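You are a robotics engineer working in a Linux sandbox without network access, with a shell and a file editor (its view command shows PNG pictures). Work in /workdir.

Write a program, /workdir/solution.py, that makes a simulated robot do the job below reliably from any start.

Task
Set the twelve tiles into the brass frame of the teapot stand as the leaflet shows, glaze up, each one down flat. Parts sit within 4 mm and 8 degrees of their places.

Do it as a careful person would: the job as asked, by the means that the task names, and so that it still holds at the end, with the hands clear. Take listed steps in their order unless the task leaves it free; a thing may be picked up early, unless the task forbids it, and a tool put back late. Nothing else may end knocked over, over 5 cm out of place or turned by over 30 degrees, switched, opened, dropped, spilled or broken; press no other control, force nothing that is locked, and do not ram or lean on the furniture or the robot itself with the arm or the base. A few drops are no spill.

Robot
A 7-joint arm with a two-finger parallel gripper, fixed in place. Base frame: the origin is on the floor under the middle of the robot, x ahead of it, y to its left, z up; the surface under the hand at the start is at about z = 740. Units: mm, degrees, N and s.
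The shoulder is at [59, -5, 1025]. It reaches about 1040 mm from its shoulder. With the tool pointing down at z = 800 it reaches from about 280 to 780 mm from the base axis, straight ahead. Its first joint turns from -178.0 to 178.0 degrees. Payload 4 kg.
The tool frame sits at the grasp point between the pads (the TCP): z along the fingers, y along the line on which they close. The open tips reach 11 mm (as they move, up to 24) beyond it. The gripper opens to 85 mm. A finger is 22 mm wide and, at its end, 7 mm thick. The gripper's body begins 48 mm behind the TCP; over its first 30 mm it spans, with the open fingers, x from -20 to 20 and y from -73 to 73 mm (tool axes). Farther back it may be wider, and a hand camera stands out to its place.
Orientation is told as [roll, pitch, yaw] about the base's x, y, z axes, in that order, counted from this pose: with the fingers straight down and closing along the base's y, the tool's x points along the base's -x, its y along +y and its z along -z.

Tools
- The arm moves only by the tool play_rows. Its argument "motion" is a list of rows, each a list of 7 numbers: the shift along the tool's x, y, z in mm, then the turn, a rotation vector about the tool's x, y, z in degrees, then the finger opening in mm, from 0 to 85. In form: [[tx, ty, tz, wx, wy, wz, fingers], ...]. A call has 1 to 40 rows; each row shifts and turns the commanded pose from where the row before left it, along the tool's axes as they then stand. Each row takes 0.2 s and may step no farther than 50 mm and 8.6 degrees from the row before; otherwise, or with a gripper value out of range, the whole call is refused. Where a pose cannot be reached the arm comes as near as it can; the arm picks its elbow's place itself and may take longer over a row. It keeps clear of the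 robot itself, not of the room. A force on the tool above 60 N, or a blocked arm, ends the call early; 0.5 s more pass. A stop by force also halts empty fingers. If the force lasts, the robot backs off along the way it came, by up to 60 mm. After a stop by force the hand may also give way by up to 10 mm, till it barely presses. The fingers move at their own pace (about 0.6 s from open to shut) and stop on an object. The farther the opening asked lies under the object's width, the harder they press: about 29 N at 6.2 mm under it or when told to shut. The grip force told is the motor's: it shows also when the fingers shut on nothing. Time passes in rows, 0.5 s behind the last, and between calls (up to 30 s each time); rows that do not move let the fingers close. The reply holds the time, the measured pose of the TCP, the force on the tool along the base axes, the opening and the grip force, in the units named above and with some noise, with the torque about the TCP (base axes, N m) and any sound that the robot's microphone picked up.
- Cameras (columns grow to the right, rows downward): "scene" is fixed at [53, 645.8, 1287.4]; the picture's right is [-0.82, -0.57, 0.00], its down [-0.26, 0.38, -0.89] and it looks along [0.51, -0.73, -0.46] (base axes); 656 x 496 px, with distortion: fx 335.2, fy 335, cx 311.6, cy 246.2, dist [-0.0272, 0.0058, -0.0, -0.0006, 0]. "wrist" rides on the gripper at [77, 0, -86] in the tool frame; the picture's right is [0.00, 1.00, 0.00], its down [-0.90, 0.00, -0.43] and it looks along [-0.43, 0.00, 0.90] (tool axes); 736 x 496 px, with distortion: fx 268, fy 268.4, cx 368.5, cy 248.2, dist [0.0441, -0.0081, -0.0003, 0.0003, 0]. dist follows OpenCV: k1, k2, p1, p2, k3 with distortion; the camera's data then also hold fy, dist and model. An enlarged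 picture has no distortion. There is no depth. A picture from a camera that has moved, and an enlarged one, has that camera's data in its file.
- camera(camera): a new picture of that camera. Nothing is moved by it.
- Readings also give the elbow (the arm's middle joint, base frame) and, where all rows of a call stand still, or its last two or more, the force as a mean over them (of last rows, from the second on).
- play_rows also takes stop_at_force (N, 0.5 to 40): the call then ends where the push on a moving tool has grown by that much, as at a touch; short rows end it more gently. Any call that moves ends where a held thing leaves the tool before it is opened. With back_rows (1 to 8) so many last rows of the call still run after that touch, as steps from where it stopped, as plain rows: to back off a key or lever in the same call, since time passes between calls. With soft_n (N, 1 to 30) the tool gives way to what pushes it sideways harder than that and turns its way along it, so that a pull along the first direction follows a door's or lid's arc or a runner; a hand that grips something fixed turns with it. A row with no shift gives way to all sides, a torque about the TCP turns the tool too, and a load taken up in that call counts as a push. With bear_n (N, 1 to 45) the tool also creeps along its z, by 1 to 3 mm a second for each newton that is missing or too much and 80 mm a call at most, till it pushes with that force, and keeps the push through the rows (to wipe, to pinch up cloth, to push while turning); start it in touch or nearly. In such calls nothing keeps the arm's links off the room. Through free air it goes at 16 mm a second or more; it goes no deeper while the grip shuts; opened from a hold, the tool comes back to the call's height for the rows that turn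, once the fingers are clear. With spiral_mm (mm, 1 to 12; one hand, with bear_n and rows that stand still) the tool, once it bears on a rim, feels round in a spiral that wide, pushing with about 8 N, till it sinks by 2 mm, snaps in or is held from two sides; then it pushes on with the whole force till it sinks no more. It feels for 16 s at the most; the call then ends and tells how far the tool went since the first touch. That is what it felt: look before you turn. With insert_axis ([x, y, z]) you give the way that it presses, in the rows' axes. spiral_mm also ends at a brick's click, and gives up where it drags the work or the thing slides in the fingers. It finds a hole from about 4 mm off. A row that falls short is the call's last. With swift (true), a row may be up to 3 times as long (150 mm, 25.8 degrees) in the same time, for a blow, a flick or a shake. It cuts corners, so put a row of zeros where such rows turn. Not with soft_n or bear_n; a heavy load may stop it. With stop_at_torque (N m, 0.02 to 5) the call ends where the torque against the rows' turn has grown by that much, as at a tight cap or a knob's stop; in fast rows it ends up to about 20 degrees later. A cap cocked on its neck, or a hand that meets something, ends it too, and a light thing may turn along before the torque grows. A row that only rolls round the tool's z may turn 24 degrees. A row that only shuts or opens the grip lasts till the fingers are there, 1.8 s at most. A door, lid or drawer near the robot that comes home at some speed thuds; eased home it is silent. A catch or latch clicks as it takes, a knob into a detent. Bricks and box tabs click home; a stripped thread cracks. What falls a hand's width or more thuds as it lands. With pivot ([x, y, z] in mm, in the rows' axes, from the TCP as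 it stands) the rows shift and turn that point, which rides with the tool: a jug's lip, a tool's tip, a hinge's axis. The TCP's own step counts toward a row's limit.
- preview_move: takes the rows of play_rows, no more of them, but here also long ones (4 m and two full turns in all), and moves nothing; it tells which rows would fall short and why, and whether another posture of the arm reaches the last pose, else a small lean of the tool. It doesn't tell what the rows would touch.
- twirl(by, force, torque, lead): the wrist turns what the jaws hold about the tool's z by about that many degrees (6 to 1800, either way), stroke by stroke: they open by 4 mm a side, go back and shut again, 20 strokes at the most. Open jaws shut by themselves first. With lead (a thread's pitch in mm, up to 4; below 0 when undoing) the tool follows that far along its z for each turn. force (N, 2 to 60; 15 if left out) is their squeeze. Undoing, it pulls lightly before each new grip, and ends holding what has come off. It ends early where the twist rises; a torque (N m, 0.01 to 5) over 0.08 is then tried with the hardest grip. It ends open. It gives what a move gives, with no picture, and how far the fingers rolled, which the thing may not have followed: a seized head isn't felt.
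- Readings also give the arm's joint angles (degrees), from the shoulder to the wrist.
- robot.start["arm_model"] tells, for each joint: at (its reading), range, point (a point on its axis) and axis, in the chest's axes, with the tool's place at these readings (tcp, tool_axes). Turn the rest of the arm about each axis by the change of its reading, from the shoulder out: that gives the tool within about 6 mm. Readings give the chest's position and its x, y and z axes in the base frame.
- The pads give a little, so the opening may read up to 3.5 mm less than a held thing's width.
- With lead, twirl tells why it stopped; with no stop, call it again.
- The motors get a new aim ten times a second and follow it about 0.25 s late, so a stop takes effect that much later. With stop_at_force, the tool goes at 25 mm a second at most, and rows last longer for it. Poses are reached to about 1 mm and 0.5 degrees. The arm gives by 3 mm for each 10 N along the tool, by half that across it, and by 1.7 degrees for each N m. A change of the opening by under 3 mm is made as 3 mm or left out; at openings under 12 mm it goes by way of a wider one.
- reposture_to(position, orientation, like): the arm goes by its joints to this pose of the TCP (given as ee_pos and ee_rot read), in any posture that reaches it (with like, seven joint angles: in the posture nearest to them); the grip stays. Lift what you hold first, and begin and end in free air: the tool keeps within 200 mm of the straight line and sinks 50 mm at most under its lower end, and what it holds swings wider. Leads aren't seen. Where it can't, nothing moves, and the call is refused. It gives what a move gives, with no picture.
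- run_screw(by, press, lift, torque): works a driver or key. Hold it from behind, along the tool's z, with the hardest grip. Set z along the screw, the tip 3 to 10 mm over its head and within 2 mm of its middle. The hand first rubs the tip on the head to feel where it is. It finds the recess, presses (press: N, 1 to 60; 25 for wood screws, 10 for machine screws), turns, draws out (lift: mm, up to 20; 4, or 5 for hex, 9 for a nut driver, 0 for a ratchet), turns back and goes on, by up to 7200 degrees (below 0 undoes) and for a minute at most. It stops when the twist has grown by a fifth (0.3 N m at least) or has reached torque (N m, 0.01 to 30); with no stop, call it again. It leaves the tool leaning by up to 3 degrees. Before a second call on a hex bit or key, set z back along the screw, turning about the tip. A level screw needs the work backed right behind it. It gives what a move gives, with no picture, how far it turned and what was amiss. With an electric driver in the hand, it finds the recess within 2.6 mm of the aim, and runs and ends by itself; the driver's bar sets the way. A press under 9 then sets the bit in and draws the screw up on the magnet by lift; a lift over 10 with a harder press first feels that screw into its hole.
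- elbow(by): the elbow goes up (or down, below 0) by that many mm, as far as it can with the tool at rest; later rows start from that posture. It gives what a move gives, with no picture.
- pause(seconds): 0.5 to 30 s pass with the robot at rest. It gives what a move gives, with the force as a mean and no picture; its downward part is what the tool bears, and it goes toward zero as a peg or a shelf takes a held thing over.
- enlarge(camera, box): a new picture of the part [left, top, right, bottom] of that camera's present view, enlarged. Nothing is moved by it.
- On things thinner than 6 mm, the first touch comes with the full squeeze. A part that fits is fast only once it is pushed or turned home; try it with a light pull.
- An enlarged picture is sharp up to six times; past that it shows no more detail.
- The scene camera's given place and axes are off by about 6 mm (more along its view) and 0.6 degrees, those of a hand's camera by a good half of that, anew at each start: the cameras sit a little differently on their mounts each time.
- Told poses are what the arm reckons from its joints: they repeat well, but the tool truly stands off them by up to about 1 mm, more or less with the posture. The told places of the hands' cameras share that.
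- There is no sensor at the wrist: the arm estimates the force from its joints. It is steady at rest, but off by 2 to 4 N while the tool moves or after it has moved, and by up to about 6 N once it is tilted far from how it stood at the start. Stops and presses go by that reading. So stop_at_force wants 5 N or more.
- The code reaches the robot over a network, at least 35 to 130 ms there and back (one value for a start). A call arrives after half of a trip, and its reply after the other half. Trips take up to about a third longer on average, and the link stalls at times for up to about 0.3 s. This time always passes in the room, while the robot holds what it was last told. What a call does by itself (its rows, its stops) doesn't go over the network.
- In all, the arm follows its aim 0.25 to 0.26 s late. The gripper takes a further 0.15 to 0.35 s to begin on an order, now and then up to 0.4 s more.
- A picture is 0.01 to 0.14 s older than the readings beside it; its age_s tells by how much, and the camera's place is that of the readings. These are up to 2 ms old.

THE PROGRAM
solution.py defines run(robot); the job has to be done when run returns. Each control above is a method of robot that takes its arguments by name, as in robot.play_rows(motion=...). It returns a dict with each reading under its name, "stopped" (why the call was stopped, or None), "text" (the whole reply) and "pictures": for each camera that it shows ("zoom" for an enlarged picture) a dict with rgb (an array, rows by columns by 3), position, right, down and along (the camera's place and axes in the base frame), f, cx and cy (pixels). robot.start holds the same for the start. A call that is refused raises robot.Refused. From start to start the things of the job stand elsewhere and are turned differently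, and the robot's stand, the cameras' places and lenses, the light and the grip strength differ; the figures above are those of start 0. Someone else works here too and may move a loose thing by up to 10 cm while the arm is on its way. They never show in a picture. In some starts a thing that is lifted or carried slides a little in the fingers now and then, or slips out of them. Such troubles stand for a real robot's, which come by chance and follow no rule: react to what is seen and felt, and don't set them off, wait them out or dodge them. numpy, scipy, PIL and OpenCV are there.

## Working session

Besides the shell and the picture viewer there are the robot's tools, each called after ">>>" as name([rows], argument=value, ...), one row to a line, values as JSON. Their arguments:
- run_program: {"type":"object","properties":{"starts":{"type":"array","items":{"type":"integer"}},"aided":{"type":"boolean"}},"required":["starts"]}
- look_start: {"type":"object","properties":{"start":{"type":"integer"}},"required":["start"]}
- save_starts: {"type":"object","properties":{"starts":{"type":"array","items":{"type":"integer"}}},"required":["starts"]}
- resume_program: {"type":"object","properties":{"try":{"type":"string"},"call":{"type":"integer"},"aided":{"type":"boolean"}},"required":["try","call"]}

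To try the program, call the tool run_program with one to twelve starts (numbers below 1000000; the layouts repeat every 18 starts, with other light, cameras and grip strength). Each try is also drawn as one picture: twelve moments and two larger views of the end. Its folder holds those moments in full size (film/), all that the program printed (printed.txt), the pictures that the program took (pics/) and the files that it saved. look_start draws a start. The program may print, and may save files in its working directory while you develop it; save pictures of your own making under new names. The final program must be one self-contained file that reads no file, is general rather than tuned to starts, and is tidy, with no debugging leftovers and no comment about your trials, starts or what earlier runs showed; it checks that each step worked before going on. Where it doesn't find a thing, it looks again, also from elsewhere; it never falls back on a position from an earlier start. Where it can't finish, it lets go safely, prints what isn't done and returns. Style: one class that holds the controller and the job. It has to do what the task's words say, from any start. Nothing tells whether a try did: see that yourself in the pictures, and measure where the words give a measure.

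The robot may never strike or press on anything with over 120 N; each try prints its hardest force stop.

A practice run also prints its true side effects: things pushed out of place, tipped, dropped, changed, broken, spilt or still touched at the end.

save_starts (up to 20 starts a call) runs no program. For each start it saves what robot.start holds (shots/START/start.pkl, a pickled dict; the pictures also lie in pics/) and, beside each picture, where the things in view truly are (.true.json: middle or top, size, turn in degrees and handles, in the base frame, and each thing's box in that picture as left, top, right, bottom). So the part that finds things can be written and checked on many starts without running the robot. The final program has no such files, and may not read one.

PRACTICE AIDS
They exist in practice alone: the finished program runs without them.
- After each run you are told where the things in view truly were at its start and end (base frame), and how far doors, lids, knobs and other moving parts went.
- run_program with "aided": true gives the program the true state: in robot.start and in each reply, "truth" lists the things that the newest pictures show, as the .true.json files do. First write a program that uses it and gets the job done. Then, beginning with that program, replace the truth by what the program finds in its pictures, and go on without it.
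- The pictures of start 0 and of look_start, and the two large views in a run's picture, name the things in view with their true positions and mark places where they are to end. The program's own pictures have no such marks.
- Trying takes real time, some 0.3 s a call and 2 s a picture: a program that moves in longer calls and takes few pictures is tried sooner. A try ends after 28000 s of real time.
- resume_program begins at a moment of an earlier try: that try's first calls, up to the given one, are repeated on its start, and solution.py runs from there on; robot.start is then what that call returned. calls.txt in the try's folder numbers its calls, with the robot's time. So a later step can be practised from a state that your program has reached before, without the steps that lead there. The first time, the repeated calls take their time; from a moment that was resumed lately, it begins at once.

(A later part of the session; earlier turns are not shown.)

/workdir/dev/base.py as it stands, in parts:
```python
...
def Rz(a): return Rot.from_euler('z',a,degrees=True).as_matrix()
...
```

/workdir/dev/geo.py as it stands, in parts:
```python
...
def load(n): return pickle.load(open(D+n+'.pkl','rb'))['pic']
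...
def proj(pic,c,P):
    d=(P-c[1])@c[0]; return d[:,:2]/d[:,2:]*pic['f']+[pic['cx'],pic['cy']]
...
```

>>> run_program(starts=[0,1,2,3,4,5,6,7,8,9,10,11])

```text
start 0: the program ran to its end; ended at 19 s after 19 calls; force stops 0; side effects: none; picture: runs/006_start0/film.png
truly, at the start (base frame, mm): brass tile frame middle [583.0, -26.0, 752.0], turned -91.0 degrees; black corner tile middle [506.0, 265.0, 751.0], turned -73.0 degrees; teal edge tile middle [589.0, 293.0, 751.0], turned -101.0 degrees; blue star tile middle [668.0, 296.0, 751.0], turned -97.0 degrees; black corner tile middle [535.0, -206.0, 751.0], turned -97.0 degrees; teal edge tile middle [601.0, -210.0, 751.0], turned -107.0 degrees; white star tile middle [680.0, -213.0, 751.0], turned -104.0 degrees; black corner tile middle [526.0, 188.0, 751.0], turned -82.0 degrees; teal edge tile middle [590.0, 192.0, 751.0], turned -81.0 degrees; yellow star tile middle [669.0, 190.0, 751.0], turned -78.0 degrees; black corner tile middle [544.0, -301.0, 751.0], turned 41.0 degrees; teal edge tile middle [594.0, -313.0, 751.0], turned -93.0 degrees; red star tile middle [672.0, -319.0, 751.0], turned -102.0 degrees; brown tile tray middle [610.0, -261.0, 745.0], turned -94.0 degrees
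truly, at the end (base frame, mm): brass tile frame middle [583.0, -26.0, 752.0], turned -91.0 degrees; black corner tile middle [506.0, 265.0, 751.0], turned -73.0 degrees; teal edge tile middle [589.0, 293.0, 751.0], turned -101.0 degrees; blue star tile middle [668.0, 296.0, 751.0], turned -97.0 degrees; black corner tile middle [535.0, -206.0, 751.0], turned -97.0 degrees; teal edge tile middle [601.0, -210.0, 751.0], turned -107.0 degrees; white star tile middle [680.0, -213.0, 751.0], turned -104.0 degrees; black corner tile middle [526.0, 188.0, 751.0], turned -82.0 degrees; teal edge tile middle [590.0, 192.0, 751.0], turned -81.0 degrees; yellow star tile middle [669.0, 190.0, 751.0], turned -78.0 degrees; black corner tile middle [544.0, -301.0, 751.0], turned 41.0 degrees; teal edge tile middle [594.0, -313.0, 751.0], turned -93.0 degrees; red star tile middle [672.0, -319.0, 751.0], turned -102.0 degrees; grey tile tray middle [602.0, 243.0, 745.0], turned -89.0 degrees
[14.5, -11.9, -6.5, 108.7, 8.7, 59.3, -23.9] [399.8, 90.4, 1120.0] [-0.2, 25.7, -180.0] 8.0

start 1: the program ran to its end; ended at 22 s after 19 calls; force stops 0; side effects: none; picture: runs/006_start1/film.png
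truly, at the start (base frame, mm): brass tile frame middle [646.0, 102.0, 752.0], turned 92.0 degrees; black corner tile middle [709.0, -234.0, 751.0], turned -124.0 degrees; teal edge tile middle [646.0, -184.0, 751.0], turned 77.0 degrees; blue star tile middle [567.0, -185.0, 751.0], turned 81.0 degrees; black corner tile middle [730.0, 305.0, 751.0], turned 87.0 degrees; teal edge tile middle [663.0, 305.0, 751.0], turned 78.0 degrees; white star tile middle [584.0, 302.0, 751.0], turned 80.0 degrees; black corner tile middle [713.0, -82.0, 751.0], turned 96.0 degrees; teal edge tile middle [649.0, -84.0, 751.0], turned 97.0 degrees; yellow star tile middle [570.0, -79.0, 751.0], turned 100.0 degrees; black corner tile middle [735.0, 406.0, 751.0], turned -179.0 degrees; teal edge tile middle [663.0, 407.0, 751.0], turned 91.0 degrees; red star tile middle [584.0, 408.0, 751.0], turned 82.0 degrees; tile leaflet middle [385.0, 121.0, 873.0], turned 89.0 degrees; grey tile tray middle [634.0, -134.0, 745.0], turned 88.0 degrees
truly, at the end (base frame, mm): brass tile frame middle [646.0, 102.0, 752.0], turned 92.0 degrees; black corner tile middle [709.0, -234.0, 751.0], turned -124.0 degrees; teal edge tile middle [646.0, -184.0, 751.0], turned 77.0 degrees; blue star tile middle [567.0, -185.0, 751.0], turned 81.0 degrees; black corner tile middle [730.0, 305.0, 751.0], turned 87.0 degrees; teal edge tile middle [663.0, 305.0, 751.0], turned 78.0 degrees; white star tile middle [584.0, 302.0, 751.0], turned 80.0 degrees; black corner tile middle [713.0, -82.0, 751.0], turned 96.0 degrees; teal edge tile middle [649.0, -84.0, 751.0], turned 97.0 degrees; yellow star tile middle [570.0, -79.0, 751.0], turned 100.0 degrees; black corner tile middle [735.0, 406.0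, 751.0], turned -179.0 degrees; teal edge tile middle [663.0, 407.0, 751.0], turned 91.0 degrees; red star tile middle [584.0, 408.0, 751.0], turned 82.0 degrees; brown tile tray middle [650.0, 355.0, 745.0], turned 90.0 degrees; tile leaflet middle [385.0, 121.0, 873.0], turned 89.0 degrees
[10.6, -11.8, -9.4, 108.3, 7.6, 59.5, -22.6] [400.4, 89.5, 1119.9] [0.0, 25.4, -180.0] 11.1

start 2: the program ran to its end; ended at 20 s after 19 calls; force stops 0; side effects: none; picture: runs/006_start2/film.png
truly, at the start (base frame, mm): brass tile frame middle [602.0, 169.0, 752.0], turned 76.0 degrees; black corner tile middle [718.0, -84.0, 751.0], turned 22.0 degrees; teal edge tile middle [663.0, -135.0, 751.0], turned 79.0 degrees; blue star tile middle [584.0, -138.0, 751.0], turned 83.0 degrees; black corner tile middle [742.0, 348.0, 751.0], turned 84.0 degrees; teal edge tile middle [675.0, 351.0, 751.0], turned 74.0 degrees; white star tile middle [596.0, 353.0, 751.0], turned 77.0 degrees; black corner tile middle [727.0, -31.0, 751.0], turned 97.0 degrees; teal edge tile middle [663.0, -34.0, 751.0], turned 98.0 degrees; yellow star tile middle [584.0, -32.0, 751.0], turned 102.0 degrees; black corner tile middle [756.0, 480.0, 751.0], turned -90.0 degrees; teal edge tile middle [682.0, 454.0, 751.0], turned 87.0 degrees; red star tile middle [603.0, 459.0, 751.0], turned 78.0 degrees; tile leaflet middle [382.0, 164.0, 873.0], turned 91.0 degrees
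truly, at the end (base frame, mm): brass tile frame middle [602.0, 169.0, 752.0], turned 76.0 degrees; black corner tile middle [718.0, -84.0, 751.0], turned 22.0 degrees; teal edge tile middle [663.0, -135.0, 751.0], turned 79.0 degrees; blue star tile middle [584.0, -138.0, 751.0], turned 83.0 degrees; black corner tile middle [742.0, 348.0, 751.0], turned 84.0 degrees; teal edge tile middle [675.0, 351.0, 751.0], turned 74.0 degrees; white star tile middle [596.0, 353.0, 751.0], turned 77.0 degrees; black corner tile middle [727.0, -31.0, 751.0], turned 97.0 degrees; teal edge tile middle [663.0, -34.0, 751.0], turned 98.0 degrees; yellow star tile middle [584.0, -32.0, 751.0], turned 102.0 degrees; black corner tile middle [756.0, 480.0, 751.0], turned -90.0 degrees; teal edge tile middle [682.0, 454.0, 751.0], turned 87.0 degrees; red star tile middle [603.0, 459.0, 751.0], turned 78.0 degrees; brown tile tray middle [666.0, 402.0, 745.0], turned 86.0 degrees; tile leaflet middle [382.0, 164.0, 873.0], turned 91.0 degrees
[12.1, -11.9, -8.6, 108.4, 8.4, 59.6, -23.4] [399.8, 89.9, 1120.5] [0.2, 25.6, -179.8] 9.5

start 3: the program ran to its end; ended at 22 s after 19 calls; force stops 0; side effects: none; picture: runs/006_start3/film.png
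truly, at the start (base frame, mm): brass tile frame middle [624.0, 167.0, 752.0], turned -66.0 degrees; black corner tile middle [742.0, -241.0, 747.0], turned -6.0 degrees; teal edge tile middle [663.0, -135.0, 751.0], turned 79.0 degrees; blue star tile middle [584.0, -138.0, 751.0], turned 83.0 degrees; black corner tile middle [730.0, 355.0, 751.0], turned 87.0 degrees; teal edge tile middle [663.0, 355.0, 751.0], turned 78.0 degrees; white star tile middle [584.0, 352.0, 751.0], turned 80.0 degrees; black corner tile middle [727.0, -31.0, 751.0], turned 97.0 degrees; teal edge tile middle [663.0, -35.0, 751.0], turned 98.0 degrees; yellow star tile middle [584.0, -32.0, 751.0], turned 102.0 degrees; black corner tile middle [803.0, 453.0, 747.0], turned 93.0 degrees; teal edge tile middle [663.0, 457.0, 751.0], turned 91.0 degrees; red star tile middle [584.0, 458.0, 751.0], turned 82.0 degrees; tile leaflet middle [388.0, 117.0, 873.0], turned 92.0 degrees
truly, at the end (base frame, mm): brass tile frame middle [624.0, 167.0, 752.0], turned -66.0 degrees; black corner tile middle [742.0, -241.0, 747.0], turned -6.0 degrees; teal edge tile middle [663.0, -135.0, 751.0], turned 79.0 degrees; blue star tile middle [584.0, -138.0, 751.0], turned 83.0 degrees; black corner tile middle [730.0, 355.0, 751.0], turned 87.0 degrees; teal edge tile middle [663.0, 355.0, 751.0], turned 78.0 degrees; white star tile middle [584.0, 352.0, 751.0], turned 80.0 degrees; black corner tile middle [727.0, -31.0, 751.0], turned 97.0 degrees; teal edge tile middle [663.0, -35.0, 751.0], turned 98.0 degrees; yellow star tile middle [584.0, -32.0, 751.0], turned 102.0 degrees; black corner tile middle [803.0, 453.0, 747.0], turned 93.0 degrees; teal edge tile middle [663.0, 457.0,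 751.0], turned 91.0 degrees; red star tile middle [584.0, 458.0, 751.0], turned 82.0 degrees; brown tile tray middle [650.0, 405.0, 745.0], turned 90.0 degrees; tile leaflet middle [388.0, 117.0, 873.0], turned 92.0 degrees
[11.2, -12.0, -9.0, 108.6, 7.9, 59.3, -22.9] [399.7, 89.9, 1119.9] [0.0, 25.6, -179.8] 10.0

start 4: the program ran to its end; ended at 18 s after 19 calls; force stops 0; side effects: none; picture: runs/006_start4/film.png
truly, at the start (base frame, mm): brass tile frame middle [645.0, 109.0, 752.0], turned 88.0 degrees; black corner tile middle [723.0, -296.0, 747.0], turned -129.0 degrees; teal edge tile middle [652.0, -192.0, 751.0], turned 80.0 degrees; blue star tile middle [573.0, -196.0, 751.0], turned 83.0 degrees; black corner tile middle [716.0, 304.0, 751.0], turned 90.0 degrees; teal edge tile middle [650.0, 300.0, 751.0], turned 81.0 degrees; white star tile middle [571.0, 293.0, 751.0], turned 83.0 degrees; black corner tile middle [715.0, -88.0, 751.0], turned 98.0 degrees; teal edge tile middle [650.0, -92.0, 751.0], turned 99.0 degrees; yellow star tile middle [572.0, -90.0, 751.0], turned 102.0 degrees; black corner tile middle [731.0, 362.0, 751.0], turned -88.0 degrees; teal edge tile middle [644.0, 402.0, 751.0], turned 94.0 degrees; red star tile middle [566.0, 399.0, 751.0], turned 85.0 degrees; grey tile tray middle [638.0, -143.0, 745.0], turned 91.0 degrees; tile leaflet middle [382.0, 116.0, 873.0], turned 92.0 degrees
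truly, at the end (base frame, mm): brass tile frame middle [645.0, 109.0, 752.0], turned 88.0 degrees; black corner tile middle [716.0, 304.0, 751.0], turned 90.0 degrees; teal edge tile middle [650.0, 300.0, 751.0], turned 81.0 degrees; white star tile middle [571.0, 293.0, 751.0], turned 83.0 degrees; black corner tile middle [715.0, -88.0, 751.0], turned 98.0 degrees; teal edge tile middle [650.0, -92.0, 751.0], turned 99.0 degrees; yellow star tile middle [572.0, -90.0, 751.0], turned 102.0 degrees; black corner tile middle [731.0, 362.0, 751.0], turned -88.0 degrees; teal edge tile middle [644.0, 402.0, 751.0], turned 94.0 degrees; red star tile middle [566.0, 399.0, 751.0], turned 85.0 degrees; brown tile tray middle [634.0, 349.0, 745.0], turned 93.0 degrees; tile leaflet middle [382.0, 116.0, 873.0], turned 92.0 degrees
[13.4, -11.7, -7.6, 108.3, 8.9, 59.8, -24.3] [399.9, 90.1, 1120.6] [0.2, 25.5, 179.9] 8.2

start 5: the program ran to its end; ended at 21 s after 19 calls; force stops 0; side effects: none; picture: runs/006_start5/film.png
truly, at the start (base frame, mm): brass tile frame middle [618.0, 161.0, 752.0], turned 96.0 degrees; black corner tile middle [738.0, -140.0, 751.0], turned -113.0 degrees; teal edge tile middle [663.0, -135.0, 751.0], turned 79.0 degrees; blue star tile middle [584.0, -138.0, 751.0], turned 83.0 degrees; black corner tile middle [730.0, 355.0, 751.0], turned 87.0 degrees; teal edge tile middle [663.0, 355.0, 751.0], turned 78.0 degrees; white star tile middle [584.0, 352.0, 751.0], turned 80.0 degrees; black corner tile middle [727.0, -31.0, 751.0], turned 97.0 degrees; teal edge tile middle [663.0, -35.0, 751.0], turned 98.0 degrees; yellow star tile middle [584.0, -32.0, 751.0], turned 102.0 degrees; black corner tile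 middle [770.0, 569.0, 747.0], turned -12.0 degrees; teal edge tile middle [663.0, 457.0, 751.0], turned 91.0 degrees; red star tile middle [584.0, 458.0, 751.0], turned 82.0 degrees; tile leaflet middle [389.0, 161.0, 873.0], turned 85.0 degrees; brown tile tray middle [650.0, 405.0, 745.0], turned 90.0 degrees
truly, at the end (base frame, mm): brass tile frame middle [618.0, 161.0, 752.0], turned 96.0 degrees; black corner tile middle [738.0, -140.0, 751.0], turned -113.0 degrees; teal edge tile middle [663.0, -135.0, 751.0], turned 79.0 degrees; blue star tile middle [584.0, -138.0, 751.0], turned 83.0 degrees; black corner tile middle [730.0, 355.0, 751.0], turned 87.0 degrees; teal edge tile middle [663.0, 355.0, 751.0], turned 78.0 degrees; white star tile middle [584.0, 352.0, 751.0], turned 80.0 degrees; black corner tile middle [727.0, -31.0, 751.0], turned 97.0 degrees; teal edge tile middle [663.0, -35.0, 751.0], turned 98.0 degrees; yellow star tile middle [584.0, -32.0, 751.0], turned 102.0 degrees; black corner tile middle [770.0, 569.0, 747.0], turned -12.0 degrees; teal edge tile middle [663.0, 457.0, 751.0], turned 91.0 degrees; red star tile middle [584.0, 458.0, 751.0], turned 82.0 degrees; brown tile tray middle [650.0, 405.0, 745.0], turned 90.0 degrees; tile leaflet middle [389.0, 161.0, 873.0], turned 85.0 degrees
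[12.7, -11.9, -8.0, 108.5, 8.4, 59.5, -23.7] [399.9, 90.3, 1120.5] [0.0, 25.6, 179.9] 9.7

start 6: the program ran to its end; ended at 20 s after 19 calls; force stops 0; side effects: none; picture: runs/006_start6/film.png
truly, at the start (base frame, mm): brass tile frame middle [637.0, 119.0, 752.0], turned 180.0 degrees; black corner tile middle [835.0, -249.0, 747.0], turned 43.0 degrees; teal edge tile middle [663.0, -185.0, 751.0], turned 79.0 degrees; blue star tile middle [584.0, -188.0, 751.0], turned 83.0 degrees; black corner tile middle [730.0, 306.0, 751.0], turned 87.0 degrees; teal edge tile middle [663.0, 305.0, 751.0], turned 78.0 degrees; white star tile middle [584.0, 302.0, 751.0], turned 80.0 degrees; black corner tile middle [727.0, -81.0, 751.0], turned 97.0 degrees; teal edge tile middle [663.0, -84.0, 751.0], turned 98.0 degrees; yellow star tile middle [584.0, -82.0, 751.0], turned 102.0 degrees; black corner tile middle [709.0, 387.0, 751.0], turned -19.0 degrees; teal edge tile middle [663.0, 408.0, 751.0], turned 91.0 degrees; red star tile middle [584.0, 408.0, 751.0], turned 82.0 degrees; grey tile tray middle [650.0, -135.0, 745.0], turned 90.0 degrees; tile leaflet middle [385.0, 134.0, 873.0], turned 96.0 degrees
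truly, at the end (base frame, mm): brass tile frame middle [637.0, 119.0, 752.0], turned 180.0 degrees; black corner tile middle [835.0, -249.0, 747.0], turned 43.0 degrees; teal edge tile middle [663.0, -185.0, 751.0], turned 79.0 degrees; blue star tile middle [584.0, -188.0, 751.0], turned 83.0 degrees; black corner tile middle [730.0, 306.0, 751.0], turned 87.0 degrees; teal edge tile middle [663.0, 305.0, 751.0], turned 78.0 degrees; white star tile middle [584.0, 302.0, 751.0], turned 80.0 degrees; black corner tile middle [727.0, -81.0, 751.0], turned 97.0 degrees; teal edge tile middle [663.0, -84.0, 751.0], turned 98.0 degrees; yellow star tile middle [584.0, -82.0, 751.0], turned 102.0 degrees; black corner tile middle [709.0, 387.0, 751.0], turned -19.0 degrees; teal edge tile middle [663.0, 408.0, 751.0], turned 91.0 degrees; red star tile middle [584.0, 408.0, 751.0], turned 82.0 degrees; brown tile tray middle [650.0, 355.0, 745.0], turned 90.0 degrees; tile leaflet middle [385.0, 134.0, 873.0], turned 96.0 degrees
[14.7, -12.0, -6.5, 108.7, 8.9, 59.5, -24.1] [399.4, 90.3, 1119.9] [0.0, 25.7, -179.8] 7.7

start 7: the program ran to its end; ended at 21 s after 19 calls; force stops 0; side effects: none; picture: runs/006_start7/film.png
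truly, at the start (base frame, mm): brass tile frame middle [670.0, 184.0, 752.0], turned 82.0 degrees; black corner tile middle [730.0, -184.0, 751.0], turned 32.0 degrees; teal edge tile middle [660.0, -143.0, 751.0], turned 78.0 degrees; blue star tile middle [582.0, -144.0, 751.0], turned 82.0 degrees; black corner tile middle [730.0, 355.0, 751.0], turned 87.0 degrees; teal edge tile middle [663.0, 355.0, 751.0], turned 78.0 degrees; white star tile middle [584.0, 352.0, 751.0], turned 80.0 degrees; black corner tile middle [727.0, -40.0, 751.0], turned 96.0 degrees; teal edge tile middle [662.0, -42.0, 751.0], turned 97.0 degrees; yellow star tile middle [584.0, -38.0, 751.0], turned 101.0 degrees; black corner tile middle [795.0, 547.0, 747.0], turned -160.0 degrees; teal edge tile middle [663.0, 457.0, 751.0], turned 91.0 degrees; red star tile middle [584.0, 458.0, 751.0], turned 82.0 degrees; tile leaflet middle [390.0, 97.0, 873.0], turned 91.0 degrees
truly, at the end (base frame, mm): brass tile frame middle [670.0, 184.0, 752.0], turned 82.0 degrees; teal edge tile middle [660.0, -143.0, 751.0], turned 78.0 degrees; blue star tile middle [582.0, -144.0, 751.0], turned 82.0 degrees; black corner tile middle [730.0, 355.0, 751.0], turned 87.0 degrees; teal edge tile middle [663.0, 355.0, 751.0], turned 78.0 degrees; white star tile middle [584.0, 352.0, 751.0], turned 80.0 degrees; black corner tile middle [727.0, -40.0, 751.0], turned 96.0 degrees; teal edge tile middle [662.0, -42.0, 751.0], turned 97.0 degrees; yellow star tile middle [584.0, -38.0, 751.0], turned 101.0 degrees; black corner tile middle [795.0, 547.0, 747.0], turned -160.0 degrees; teal edge tile middle [663.0, 457.0, 751.0], turned 91.0 degrees; red star tile middle [584.0, 458.0, 751.0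], turned 82.0 degrees; brown tile tray middle [650.0, 405.0, 745.0], turned 90.0 degrees; tile leaflet middle [390.0, 97.0, 873.0], turned 91.0 degrees
[14.2, -11.8, -6.9, 108.4, 8.9, 59.7, -24.4] [399.8, 90.0, 1119.7] [0.1, 25.4, 179.8] 9.4

start 8: the program ran to its end; ended at 21 s after 19 calls; force stops 0; side effects: none; picture: runs/006_start8/film.png
truly, at the start (base frame, mm): brass tile frame middle [619.0, -21.0, 752.0], turned -87.0 degrees; black corner tile middle [519.0, 341.0, 751.0], turned -85.0 degrees; teal edge tile middle [594.0, 299.0, 751.0], turned -99.0 degrees; blue star tile middle [673.0, 306.0, 751.0], turned -95.0 degrees; black corner tile middle [520.0, -206.0, 751.0], turned -93.0 degrees; teal edge tile middle [587.0, -205.0, 751.0], turned -102.0 degrees; white star tile middle [666.0, -202.0, 751.0], turned -100.0 degrees; black corner tile middle [534.0, 193.0, 751.0], turned -80.0 degrees; teal edge tile middle [598.0, 199.0, 751.0], turned -79.0 degrees; yellow star tile middle [677.0, 200.0, 751.0], turned -76.0 degrees; black corner tile middle [448.0, -356.0, 747.0], turned 96.0 degrees; teal edge tile middle [587.0, -308.0, 751.0], turned -89.0 degrees; red star tile middle [666.0, -308.0, 751.0], turned -98.0 degrees; grey tile tray middle [609.0, 250.0, 745.0], turned -88.0 degrees
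truly, at the end (base frame, mm): brass tile frame middle [619.0, -21.0, 752.0], turned -87.0 degrees; black corner tile middle [519.0, 341.0, 751.0], turned -85.0 degrees; teal edge tile middle [594.0, 299.0, 751.0], turned -99.0 degrees; blue star tile middle [673.0, 306.0, 751.0], turned -95.0 degrees; black corner tile middle [520.0, -206.0, 751.0], turned -93.0 degrees; teal edge tile middle [587.0, -205.0, 751.0], turned -102.0 degrees; white star tile middle [666.0, -202.0, 751.0], turned -100.0 degrees; black corner tile middle [534.0, 193.0, 751.0], turned -80.0 degrees; teal edge tile middle [598.0, 199.0, 751.0], turned -79.0 degrees; yellow star tile middle [677.0, 200.0, 751.0], turned -76.0 degrees; black corner tile middle [448.0, -356.0, 747.0], turned 96.0 degrees; teal edge tile middle [587.0, -308.0, 751.0], turned -89.0 degrees; red star tile middle [666.0, -308.0, 751.0], turned -98.0 degrees; grey tile tray middle [609.0, 250.0, 745.0], turned -88.0 degrees
[10.7, -11.8, -9.4, 108.3, 7.7, 59.5, -22.8] [400.0, 90.2, 1120.1] [0.0, 25.4, -179.9] 10.1

start 9: the program ran to its end; ended at 21 s after 19 calls; force stops 0; side effects: none; picture: runs/006_start9/film.png
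truly, at the start (base frame, mm): brass tile frame middle [629.0, 83.0, 752.0], turned 96.0 degrees; black corner tile middle [797.0, -210.0, 747.0], turned -94.0 degrees; teal edge tile middle [663.0, -235.0, 751.0], turned 79.0 degrees; blue star tile middle [584.0, -238.0, 751.0], turned 83.0 degrees; black corner tile middle [730.0, 255.0, 751.0], turned 87.0 degrees; teal edge tile middle [663.0, 255.0, 751.0], turned 78.0 degrees; white star tile middle [584.0, 252.0, 751.0], turned 80.0 degrees; black corner tile middle [727.0, -131.0, 751.0], turned 97.0 degrees; teal edge tile middle [663.0, -135.0, 751.0], turned 98.0 degrees; yellow star tile middle [584.0, -132.0, 751.0], turned 102.0 degrees; black corner tile middle [779.0, 451.0, 747.0], turned 8.0 degrees; teal edge tile middle [663.0, 357.0, 751.0], turned 91.0 degrees; red star tile middle [584.0, 358.0, 751.0], turned 82.0 degrees; tile leaflet middle [372.0, 57.0, 873.0], turned 91.0 degrees; brown tile tray middle [650.0, 305.0, 745.0], turned 90.0 degrees
truly, at the end (base frame, mm): brass tile frame middle [629.0, 83.0, 752.0], turned 96.0 degrees; black corner tile middle [797.0, -210.0, 747.0], turned -94.0 degrees; teal edge tile middle [663.0, -235.0, 751.0], turned 79.0 degrees; blue star tile middle [584.0, -238.0, 751.0], turned 83.0 degrees; black corner tile middle [730.0, 255.0, 751.0], turned 87.0 degrees; teal edge tile middle [663.0, 255.0, 751.0], turned 78.0 degrees; white star tile middle [584.0, 252.0, 751.0], turned 80.0 degrees; black corner tile middle [727.0, -131.0, 751.0], turned 97.0 degrees; teal edge tile middle [663.0, -135.0, 751.0], turned 98.0 degrees; yellow star tile middle [584.0, -132.0, 751.0], turned 102.0 degrees; black corner tile middle [779.0, 451.0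, 747.0], turned 8.0 degrees; teal edge tile middle [663.0, 357.0, 751.0], turned 91.0 degrees; red star tile middle [584.0, 358.0, 751.0], turned 82.0 degrees; brown tile tray middle [650.0, 305.0, 745.0], turned 90.0 degrees
[11.9, -11.8, -8.5, 108.3, 8.1, 59.7, -23.1] [399.5, 89.6, 1120.4] [0.1, 25.4, -179.8] 10.2

start 10: the program ran to its end; ended at 22 s after 19 calls; force stops 0; side effects: none; picture: runs/006_start10/film.png
truly, at the start (base frame, mm): brass tile frame middle [624.0, 163.0, 752.0], turned 111.0 degrees; black corner tile middle [728.0, -245.0, 747.0], turned 127.0 degrees; teal edge tile middle [663.0, -135.0, 751.0], turned 79.0 degrees; blue star tile middle [584.0, -138.0, 751.0], turned 83.0 degrees; black corner tile middle [723.0, 356.0, 751.0], turned 88.0 degrees; teal edge tile middle [657.0, 354.0, 751.0], turned 79.0 degrees; white star tile middle [578.0, 349.0, 751.0], turned 82.0 degrees; black corner tile middle [727.0, -31.0, 751.0], turned 97.0 degrees; teal edge tile middle [663.0, -35.0, 751.0], turned 98.0 degrees; yellow star tile middle [584.0, -32.0, 751.0], turned 102.0 degrees; black corner tile middle [810.0, 539.0, 747.0], turned 173.0 degrees; teal edge tile middle [654.0, 457.0, 751.0], turned 92.0 degrees; red star tile middle [576.0, 455.0, 751.0], turned 83.0 degrees; tile leaflet middle [385.0, 181.0, 873.0], turned 91.0 degrees; grey tile tray middle [650.0, -85.0, 745.0], turned 90.0 degrees; brown tile tray middle [643.0, 404.0, 745.0], turned 91.0 degrees
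truly, at the end (base frame, mm): brass tile frame middle [624.0, 163.0, 752.0], turned 111.0 degrees; black corner tile middle [728.0, -245.0, 747.0], turned 127.0 degrees; teal edge tile middle [663.0, -135.0, 751.0], turned 79.0 degrees; blue star tile middle [584.0, -138.0, 751.0], turned 83.0 degrees; black corner tile middle [723.0, 356.0, 751.0], turned 88.0 degrees; teal edge tile middle [657.0, 354.0, 751.0], turned 79.0 degrees; white star tile middle [578.0, 349.0, 751.0], turned 82.0 degrees; black corner tile middle [727.0, -31.0, 751.0], turned 97.0 degrees; teal edge tile middle [663.0, -35.0, 751.0], turned 98.0 degrees; yellow star tile middle [584.0, -32.0, 751.0], turned 102.0 degrees; black corner tile middle [810.0, 539.0, 747.0], turned 173.0 degrees; teal edge tile middle [654.0, 457.0, 751.0], turned 92.0 degrees; red star tile middle [576.0, 455.0, 751.0], turned 83.0 degrees; brown tile tray middle [643.0, 404.0, 745.0], turned 91.0 degrees; tile leaflet middle [385.0, 181.0, 873.0], turned 91.0 degrees
[11.8, -11.9, -8.7, 108.4, 8.0, 59.5, -22.9] [399.8, 90.3, 1120.3] [0.1, 25.5, -179.6] 10.3

start 11: the program ran to its end; ended at 21 s after 19 calls; force stops 0; side effects: none; picture: runs/006_start11/film.png
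truly, at the start (base frame, mm): brass tile frame middle [626.0, 52.0, 752.0], turned 163.0 degrees; black corner tile middle [853.0, -293.0, 747.0], turned 86.0 degrees; teal edge tile middle [657.0, -242.0, 751.0], turned 82.0 degrees; blue star tile middle [578.0, -249.0, 751.0], turned 86.0 degrees; black corner tile middle [738.0, 255.0, 751.0], turned 93.0 degrees; teal edge tile middle [672.0, 248.0, 751.0], turned 84.0 degrees; white star tile middle [594.0, 236.0, 751.0], turned 86.0 degrees; black corner tile middle [715.0, -135.0, 751.0], turned 100.0 degrees; teal edge tile middle [651.0, -141.0, 751.0], turned 101.0 degrees; yellow star tile middle [572.0, -143.0, 751.0], turned 105.0 degrees; black corner tile middle [764.0, 439.0, 747.0], turned -172.0 degrees; teal edge tile middle [661.0, 350.0, 751.0], turned 97.0 degrees; red star tile middle [583.0, 342.0, 751.0], turned 88.0 degrees; tile leaflet middle [372.0, 40.0, 873.0], turned 90.0 degrees; barrel pump handle middle [223.0, 778.0, 1001.0], turned to -0.0 degrees (shut 0.0, open 40.0); brown tile tray middle [654.0, 296.0, 745.0], turned 96.0 degrees
truly, at the end (base frame, mm): brass tile frame middle [626.0, 52.0, 752.0], turned 163.0 degrees; black corner tile middle [738.0, 255.0, 751.0], turned 93.0 degrees; teal edge tile middle [672.0, 248.0, 751.0], turned 84.0 degrees; white star tile middle [594.0, 236.0, 751.0], turned 86.0 degrees; black corner tile middle [764.0, 439.0, 747.0], turned -172.0 degrees; teal edge tile middle [661.0, 350.0, 751.0], turned 97.0 degrees; red star tile middle [583.0, 342.0, 751.0], turned 88.0 degrees; brown tile tray middle [654.0, 296.0, 745.0], turned 96.0 degrees
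truly, parts that move: barrel pump handle turns from 0 (shut) to 40 (open) degrees: -0 at the start, -0 to -0 on the way, -0 at the end
[12.1, -11.6, -8.5, 108.1, 8.3, 59.9, -23.3] [400.4, 90.0, 1120.5] [0.2, 25.3, -179.8] 9.5
```

>>> run_program(starts=[12,13,14,15,16,17])

```text
start 12: the program ran to its end; ended at 22 s after 19 calls; force stops 0; side effects: none; picture: runs/007_start12/film.png
truly, at the start (base frame, mm): brass tile frame middle [606.0, 109.0, 752.0], turned 164.0 degrees; black corner tile middle [732.0, -230.0, 751.0], turned 133.0 degrees; teal edge tile middle [661.0, -199.0, 751.0], turned 82.0 degrees; blue star tile middle [582.0, -206.0, 751.0], turned 85.0 degrees; black corner tile middle [720.0, 303.0, 751.0], turned 91.0 degrees; teal edge tile middle [653.0, 299.0, 751.0], turned 81.0 degrees; white star tile middle [574.0, 291.0, 751.0], turned 84.0 degrees; black corner tile middle [720.0, -92.0, 751.0], turned 100.0 degrees; teal edge tile middle [656.0, -99.0, 751.0], turned 101.0 degrees; yellow star tile middle [577.0, -100.0, 751.0], turned 104.0 degrees; black corner tile middle [732.0, 438.0, 751.0], turned 174.0 degrees; teal edge tile middle [647.0, 401.0, 751.0], turned 94.0 degrees; red star tile middle [568.0, 397.0, 751.0], turned 85.0 degrees; tile leaflet middle [378.0, 122.0, 873.0], turned 92.0 degrees; grey tile tray middle [646.0, -150.0, 745.0], turned 93.0 degrees; brown tile tray middle [637.0, 348.0, 745.0], turned 93.0 degrees
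truly, at the end (base frame, mm): brass tile frame middle [606.0, 109.0, 752.0], turned 164.0 degrees; black corner tile middle [732.0, -230.0, 751.0], turned 133.0 degrees; teal edge tile middle [661.0, -199.0, 751.0], turned 82.0 degrees; blue star tile middle [582.0, -206.0, 751.0], turned 85.0 degrees; black corner tile middle [720.0, 303.0, 751.0], turned 91.0 degrees; teal edge tile middle [653.0, 299.0, 751.0], turned 81.0 degrees; white star tile middle [574.0, 291.0, 751.0], turned 84.0 degrees; black corner tile middle [720.0, -92.0, 751.0], turned 100.0 degrees; teal edge tile middle [656.0, -99.0, 751.0], turned 101.0 degrees; yellow star tile middle [577.0, -100.0, 751.0], turned 104.0 degrees; black corner tile middle [732.0, 438.0, 751.0], turned 174.0 degrees; teal edge tile middle [647.0, 401.0, 751.0], turned 94.0 degrees; red star tile middle [568.0, 397.0, 751.0], turned 85.0 degrees; brown tile tray middle [637.0, 348.0, 745.0], turned 93.0 degrees; tile leaflet middle [378.0, 122.0, 873.0], turned 92.0 degrees
[11.9, -12.0, -8.3, 108.6, 7.8, 59.3, -22.8] [399.9, 89.6, 1120.3] [-0.2, 25.6, -179.9] 10.7

start 13: the program ran to its end; ended at 18 s after 19 calls; force stops 0; side effects: none; picture: runs/007_start13/film.png
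truly, at the start (base frame, mm): brass tile frame middle [689.0, 174.0, 752.0], turned 91.0 degrees; black corner tile middle [752.0, -119.0, 751.0], turned -146.0 degrees; teal edge tile middle [663.0, -135.0, 751.0], turned 79.0 degrees; blue star tile middle [584.0, -138.0, 751.0], turned 83.0 degrees; black corner tile middle [728.0, 352.0, 751.0], turned 91.0 degrees; teal edge tile middle [662.0, 347.0, 751.0], turned 82.0 degrees; white star tile middle [583.0, 339.0, 751.0], turned 84.0 degrees; black corner tile middle [727.0, -31.0, 751.0], turned 97.0 degrees; teal edge tile middle [663.0, -35.0, 751.0], turned 98.0 degrees; yellow star tile middle [584.0, -32.0, 751.0], turned 102.0 degrees; black corner tile middle [744.0, 498.0, 751.0], turned -178.0 degrees; teal edge tile middle [655.0, 450.0, 751.0], turned 95.0 degrees; red star tile middle [576.0, 445.0, 751.0], turned 86.0 degrees; grey tile tray middle [650.0, -85.0, 745.0], turned 90.0 degrees; tile leaflet middle [375.0, 142.0, 873.0], turned 88.0 degrees
truly, at the end (base frame, mm): brass tile frame middle [689.0, 174.0, 752.0], turned 91.0 degrees; black corner tile middle [752.0, -119.0, 751.0], turned -146.0 degrees; teal edge tile middle [663.0, -135.0, 751.0], turned 79.0 degrees; blue star tile middle [584.0, -138.0, 751.0], turned 83.0 degrees; black corner tile middle [728.0, 352.0, 751.0], turned 91.0 degrees; teal edge tile middle [662.0, 347.0, 751.0], turned 82.0 degrees; white star tile middle [583.0, 339.0, 751.0], turned 84.0 degrees; black corner tile middle [727.0, -31.0, 751.0], turned 97.0 degrees; teal edge tile middle [663.0, -35.0, 751.0], turned 98.0 degrees; yellow star tile middle [584.0, -32.0, 751.0], turned 102.0 degrees; black corner tile middle [744.0, 498.0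, 751.0], turned -178.0 degrees; teal edge tile middle [655.0, 450.0, 751.0], turned 95.0 degrees; red star tile middle [576.0, 445.0, 751.0], turned 86.0 degrees; brown tile tray middle [646.0, 396.0, 745.0], turned 94.0 degrees; tile leaflet middle [375.0, 142.0, 873.0], turned 88.0 degrees
[14.5, -11.8, -6.6, 108.4, 8.9, 59.8, -23.9] [399.9, 89.5, 1120.3] [0.2, 25.4, -179.8] 7.8

start 14: the program ran to its end; ended at 19 s after 19 calls; force stops 0; side effects: none; picture: runs/007_start14/film.png
truly, at the start (base frame, mm): brass tile frame middle [623.0, 104.0, 752.0], turned 75.0 degrees; black corner tile middle [831.0, -154.0, 747.0], turned -144.0 degrees; teal edge tile middle [650.0, -205.0, 751.0], turned 74.0 degrees; blue star tile middle [571.0, -201.0, 751.0], turned 77.0 degrees; black corner tile middle [730.0, 305.0, 751.0], turned 87.0 degrees; teal edge tile middle [663.0, 305.0, 751.0], turned 78.0 degrees; white star tile middle [584.0, 302.0, 751.0], turned 80.0 degrees; black corner tile middle [723.0, -108.0, 751.0], turned 92.0 degrees; teal edge tile middle [659.0, -105.0, 751.0], turned 93.0 degrees; yellow star tile middle [581.0, -96.0, 751.0], turned 96.0 degrees; black corner tile middle [803.0, 374.0, 747.0], turned -3.0 degrees; teal edge tile middle [663.0, 407.0, 751.0], turned 91.0 degrees; red star tile middle [584.0, 408.0, 751.0], turned 82.0 degrees; grey tile tray middle [642.0, -154.0, 745.0], turned 85.0 degrees
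truly, at the end (base frame, mm): brass tile frame middle [623.0, 104.0, 752.0], turned 75.0 degrees; teal edge tile middle [650.0, -205.0, 751.0], turned 74.0 degrees; blue star tile middle [571.0, -201.0, 751.0], turned 77.0 degrees; black corner tile middle [730.0, 305.0, 751.0], turned 87.0 degrees; teal edge tile middle [663.0, 305.0, 751.0], turned 78.0 degrees; white star tile middle [584.0, 302.0, 751.0], turned 80.0 degrees; black corner tile middle [723.0, -108.0, 751.0], turned 92.0 degrees; teal edge tile middle [659.0, -105.0, 751.0], turned 93.0 degrees; yellow star tile middle [581.0, -96.0, 751.0], turned 96.0 degrees; black corner tile middle [803.0, 374.0, 747.0], turned -3.0 degrees; teal edge tile middle [663.0, 407.0, 751.0], turned 91.0 degrees; red star tile middle [584.0, 408.0, 751.0], turned 82.0 degrees; brown tile tray middle [650.0, 355.0, 745.0], turned 90.0 degrees
[12.4, -11.9, -8.4, 108.5, 8.4, 59.4, -23.7] [400.0, 90.8, 1120.3] [0.1, 25.7, -180.0] 7.3

start 15: the program ran to its end; ended at 21 s after 19 calls; force stops 0; side effects: none; picture: runs/007_start15/film.png
truly, at the start (base frame, mm): brass tile frame middle [615.0, 102.0, 752.0], turned -23.0 degrees; black corner tile middle [750.0, -183.0, 751.0], turned -153.0 degrees; teal edge tile middle [663.0, -207.0, 751.0], turned 79.0 degrees; blue star tile middle [584.0, -210.0, 751.0], turned 82.0 degrees; black corner tile middle [740.0, 302.0, 751.0], turned 79.0 degrees; teal edge tile middle [674.0, 310.0, 751.0], turned 70.0 degrees; white star tile middle [595.0, 318.0, 751.0], turned 73.0 degrees; black corner tile middle [727.0, -104.0, 751.0], turned 97.0 degrees; teal edge tile middle [663.0, -107.0, 751.0], turned 98.0 degrees; yellow star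 tile middle [584.0, -104.0, 751.0], turned 101.0 degrees; black corner tile middle [766.0, 365.0, 751.0], turned -167.0 degrees; teal edge tile middle [687.0, 412.0, 751.0], turned 83.0 degrees; red star tile middle [610.0, 423.0, 751.0], turned 74.0 degrees; tile leaflet middle [374.0, 84.0, 873.0], turned 87.0 degrees; grey tile tray middle [650.0, -157.0, 745.0], turned 90.0 degrees
truly, at the end (base frame, mm): brass tile frame middle [615.0, 102.0, 752.0], turned -23.0 degrees; black corner tile middle [750.0, -183.0, 751.0], turned -153.0 degrees; teal edge tile middle [663.0, -207.0, 751.0], turned 79.0 degrees; blue star tile middle [584.0, -210.0, 751.0], turned 82.0 degrees; black corner tile middle [740.0, 302.0, 751.0], turned 79.0 degrees; teal edge tile middle [674.0, 310.0, 751.0], turned 70.0 degrees; white star tile middle [595.0, 318.0, 751.0], turned 73.0 degrees; black corner tile middle [727.0, -104.0, 751.0], turned 97.0 degrees; teal edge tile middle [663.0, -107.0, 751.0], turned 98.0 degrees; yellow star tile middle [584.0, -104.0, 751.0], turned 101.0 degrees; black corner tile middle [766.0, 365.0, 751.0], turned -167.0 degrees; teal edge tile middle [687.0, 412.0, 751.0], turned 83.0 degrees; red star tile middle [610.0, 423.0, 751.0], turned 74.0 degrees; brown tile tray middle [668.0, 361.0, 745.0], turned 82.0 degrees
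[12.1, -11.7, -8.5, 108.3, 8.4, 59.7, -23.5] [400.0, 90.1, 1120.3] [0.2, 25.4, -179.9] 10.1

start 16: the program ran to its end; ended at 19 s after 19 calls; force stops 0; side effects: none; picture: runs/007_start16/film.png
truly, at the start (base frame, mm): brass tile frame middle [628.0, 50.0, 752.0], turned -8.0 degrees; black corner tile middle [700.0, -353.0, 747.0], turned -175.0 degrees; teal edge tile middle [663.0, -235.0, 751.0], turned 79.0 degrees; blue star tile middle [584.0, -238.0, 751.0], turned 83.0 degrees; black corner tile middle [720.0, 251.0, 751.0], turned 84.0 degrees; teal edge tile middle [653.0, 254.0, 751.0], turned 75.0 degrees; white star tile middle [574.0, 255.0, 751.0], turned 77.0 degrees; black corner tile middle [727.0, -131.0, 751.0], turned 97.0 degrees; teal edge tile middle [663.0, -134.0, 751.0], turned 98.0 degrees; yellow star tile middle [584.0, -132.0, 751.0], turned 102.0 degrees; black corner tile middle [725.0, 371.0, 751.0], turned 144.0 degrees; teal edge tile middle [659.0, 356.0, 751.0], turned 88.0 degrees; red star tile middle [580.0, 361.0, 751.0], turned 79.0 degrees; tile leaflet middle [375.0, 21.0, 873.0], turned 91.0 degrees; grey tile tray middle [650.0, -185.0, 745.0], turned 90.0 degrees
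truly, at the end (base frame, mm): brass tile frame middle [628.0, 50.0, 752.0], turned -8.0 degrees; black corner tile middle [700.0, -353.0, 747.0], turned -175.0 degrees; teal edge tile middle [663.0, -235.0, 751.0], turned 79.0 degrees; blue star tile middle [584.0, -238.0, 751.0], turned 83.0 degrees; black corner tile middle [720.0, 251.0, 751.0], turned 84.0 degrees; teal edge tile middle [653.0, 254.0, 751.0], turned 75.0 degrees; white star tile middle [574.0, 255.0, 751.0], turned 77.0 degrees; black corner tile middle [727.0, -131.0, 751.0], turned 97.0 degrees; teal edge tile middle [663.0, -134.0, 751.0], turned 98.0 degrees; yellow star tile middle [584.0, -132.0, 751.0], turned 102.0 degrees; black corner tile middle [725.0, 371.0, 751.0], turned 144.0 degrees; teal edge tile middle [659.0, 356.0, 751.0], turned 88.0 degrees; red star tile middle [580.0, 361.0, 751.0], turned 79.0 degrees; brown tile tray middle [643.0, 304.0, 745.0], turned 87.0 degrees
[13.5, -11.8, -7.3, 108.4, 8.7, 59.5, -23.9] [400.5, 90.0, 1120.3] [0.0, 25.6, 179.9] 7.8

start 17: the program ran to its end; ended at 20 s after 19 calls; force stops 0; side effects: none; picture: runs/007_start17/film.png
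truly, at the start (base frame, mm): brass tile frame middle [645.0, 9.0, 752.0], turned -84.0 degrees; black corner tile middle [532.0, 356.0, 751.0], turned 72.0 degrees; teal edge tile middle [597.0, 307.0, 751.0], turned -103.0 degrees; blue star tile middle [676.0, 308.0, 751.0], turned -99.0 degrees; black corner tile middle [531.0, -203.0, 751.0], turned -90.0 degrees; teal edge tile middle [597.0, -199.0, 751.0], turned -100.0 degrees; white star tile middle [676.0, -193.0, 751.0], turned -97.0 degrees; black corner tile middle [530.0, 205.0, 751.0], turned -84.0 degrees; teal edge tile middle [594.0, 207.0, 751.0], turned -83.0 degrees; yellow star tile middle [673.0, 202.0, 751.0], turned -80.0 degrees; black corner tile middle [436.0, -393.0, 747.0], turned 121.0 degrees; teal edge tile middle [602.0, -302.0, 751.0], turned -86.0 degrees; red star tile middle [681.0, -299.0, 751.0], turned -95.0 degrees; brown tile tray middle [612.0, -248.0, 745.0], turned -88.0 degrees; tile leaflet middle [870.0, -2.0, 873.0], turned -87.0 degrees; grey tile tray middle [608.0, 257.0, 745.0], turned -91.0 degrees
truly, at the end (base frame, mm): brass tile frame middle [645.0, 9.0, 752.0], turned -84.0 degrees; black corner tile middle [532.0, 356.0, 751.0], turned 72.0 degrees; teal edge tile middle [597.0, 307.0, 751.0], turned -103.0 degrees; blue star tile middle [676.0, 308.0, 751.0], turned -99.0 degrees; black corner tile middle [531.0, -203.0, 751.0], turned -90.0 degrees; teal edge tile middle [597.0, -199.0, 751.0], turned -100.0 degrees; white star tile middle [676.0, -193.0, 751.0], turned -97.0 degrees; black corner tile middle [530.0, 205.0, 751.0], turned -84.0 degrees; teal edge tile middle [594.0, 207.0, 751.0], turned -83.0 degrees; yellow star tile middle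 [673.0, 202.0, 751.0], turned -80.0 degrees; black corner tile middle [436.0, -393.0, 747.0], turned 121.0 degrees; teal edge tile middle [602.0, -302.0, 751.0], turned -86.0 degrees; red star tile middle [681.0, -299.0, 751.0], turned -95.0 degrees; grey tile tray middle [608.0, 257.0, 745.0], turned -91.0 degrees
[13.0, -11.8, -7.7, 108.3, 8.3, 59.7, -23.5] [399.6, 90.5, 1120.4] [-0.1, 25.4, -180.0] 8.8
```

```bash
cd /workdir
cat > dev/truth.py <<'E'
import json,glob,pickle,numpy as np
def rundir(s): return f'runs/006_start{s}' if s<12 else f'runs/007_start{s}'
def truth(s):
    th={}
    for c in ('scene','wrist'):
        for t in json.load(open(f'shots/{s}/pics/000_{c}.true.json'))['things']:
            if 'yaw' in t: th[(t['name'],tuple(t['centre']))]=t
    L=list(th.values())
    extra={0:(872,-15,-87)}
    if s in extra: L.append(dict(name='tile leaflet',centre=[extra[s][0],extra[s][1],873],yaw=extra[s][2]))
    return L
def pic(s,n): return pickle.load(open(f'{rundir(s)}/{n}.pkl','rb'))['pic']
E
python3 - <<'E'
import sys; sys.path.insert(0,'dev')
from truth import *; from base import *; import cv2
out=[]
for s in range(18):
    lf=[t for t in truth(s) if 'leaflet' in t['name']]
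    c,yaw=(lf[0]['centre'],lf[0]['yaw']) if lf else ({8:([865,-10],-90),14:([380,110],90)}[s])
    R=Rz(yaw); a=np.radians(63)
    u,v=np.meshgrid(np.arange(-230,230,1.),np.arange(200,-20,-1.))
    P=np.stack([u,-96.5+v*np.cos(a),v*np.sin(a)],-1).reshape(-1,3)@R.T+[c[0],c[1],740]
    p=pic(s,'back' if c[0]<600 else 'wide0'); uv=proj(p,P).reshape(*u.shape,2).astype(np.float32)
    out.append(cv2.remap(p['rgb'][...,::-1].copy(),uv[...,0],uv[...,1],cv2.INTER_CUBIC))
cv2.imwrite('my/m1.png',np.vstack([np.hstack(out[i:i+3]) for i in range(0,18,3)]))
E
```

```text
(no output)
```

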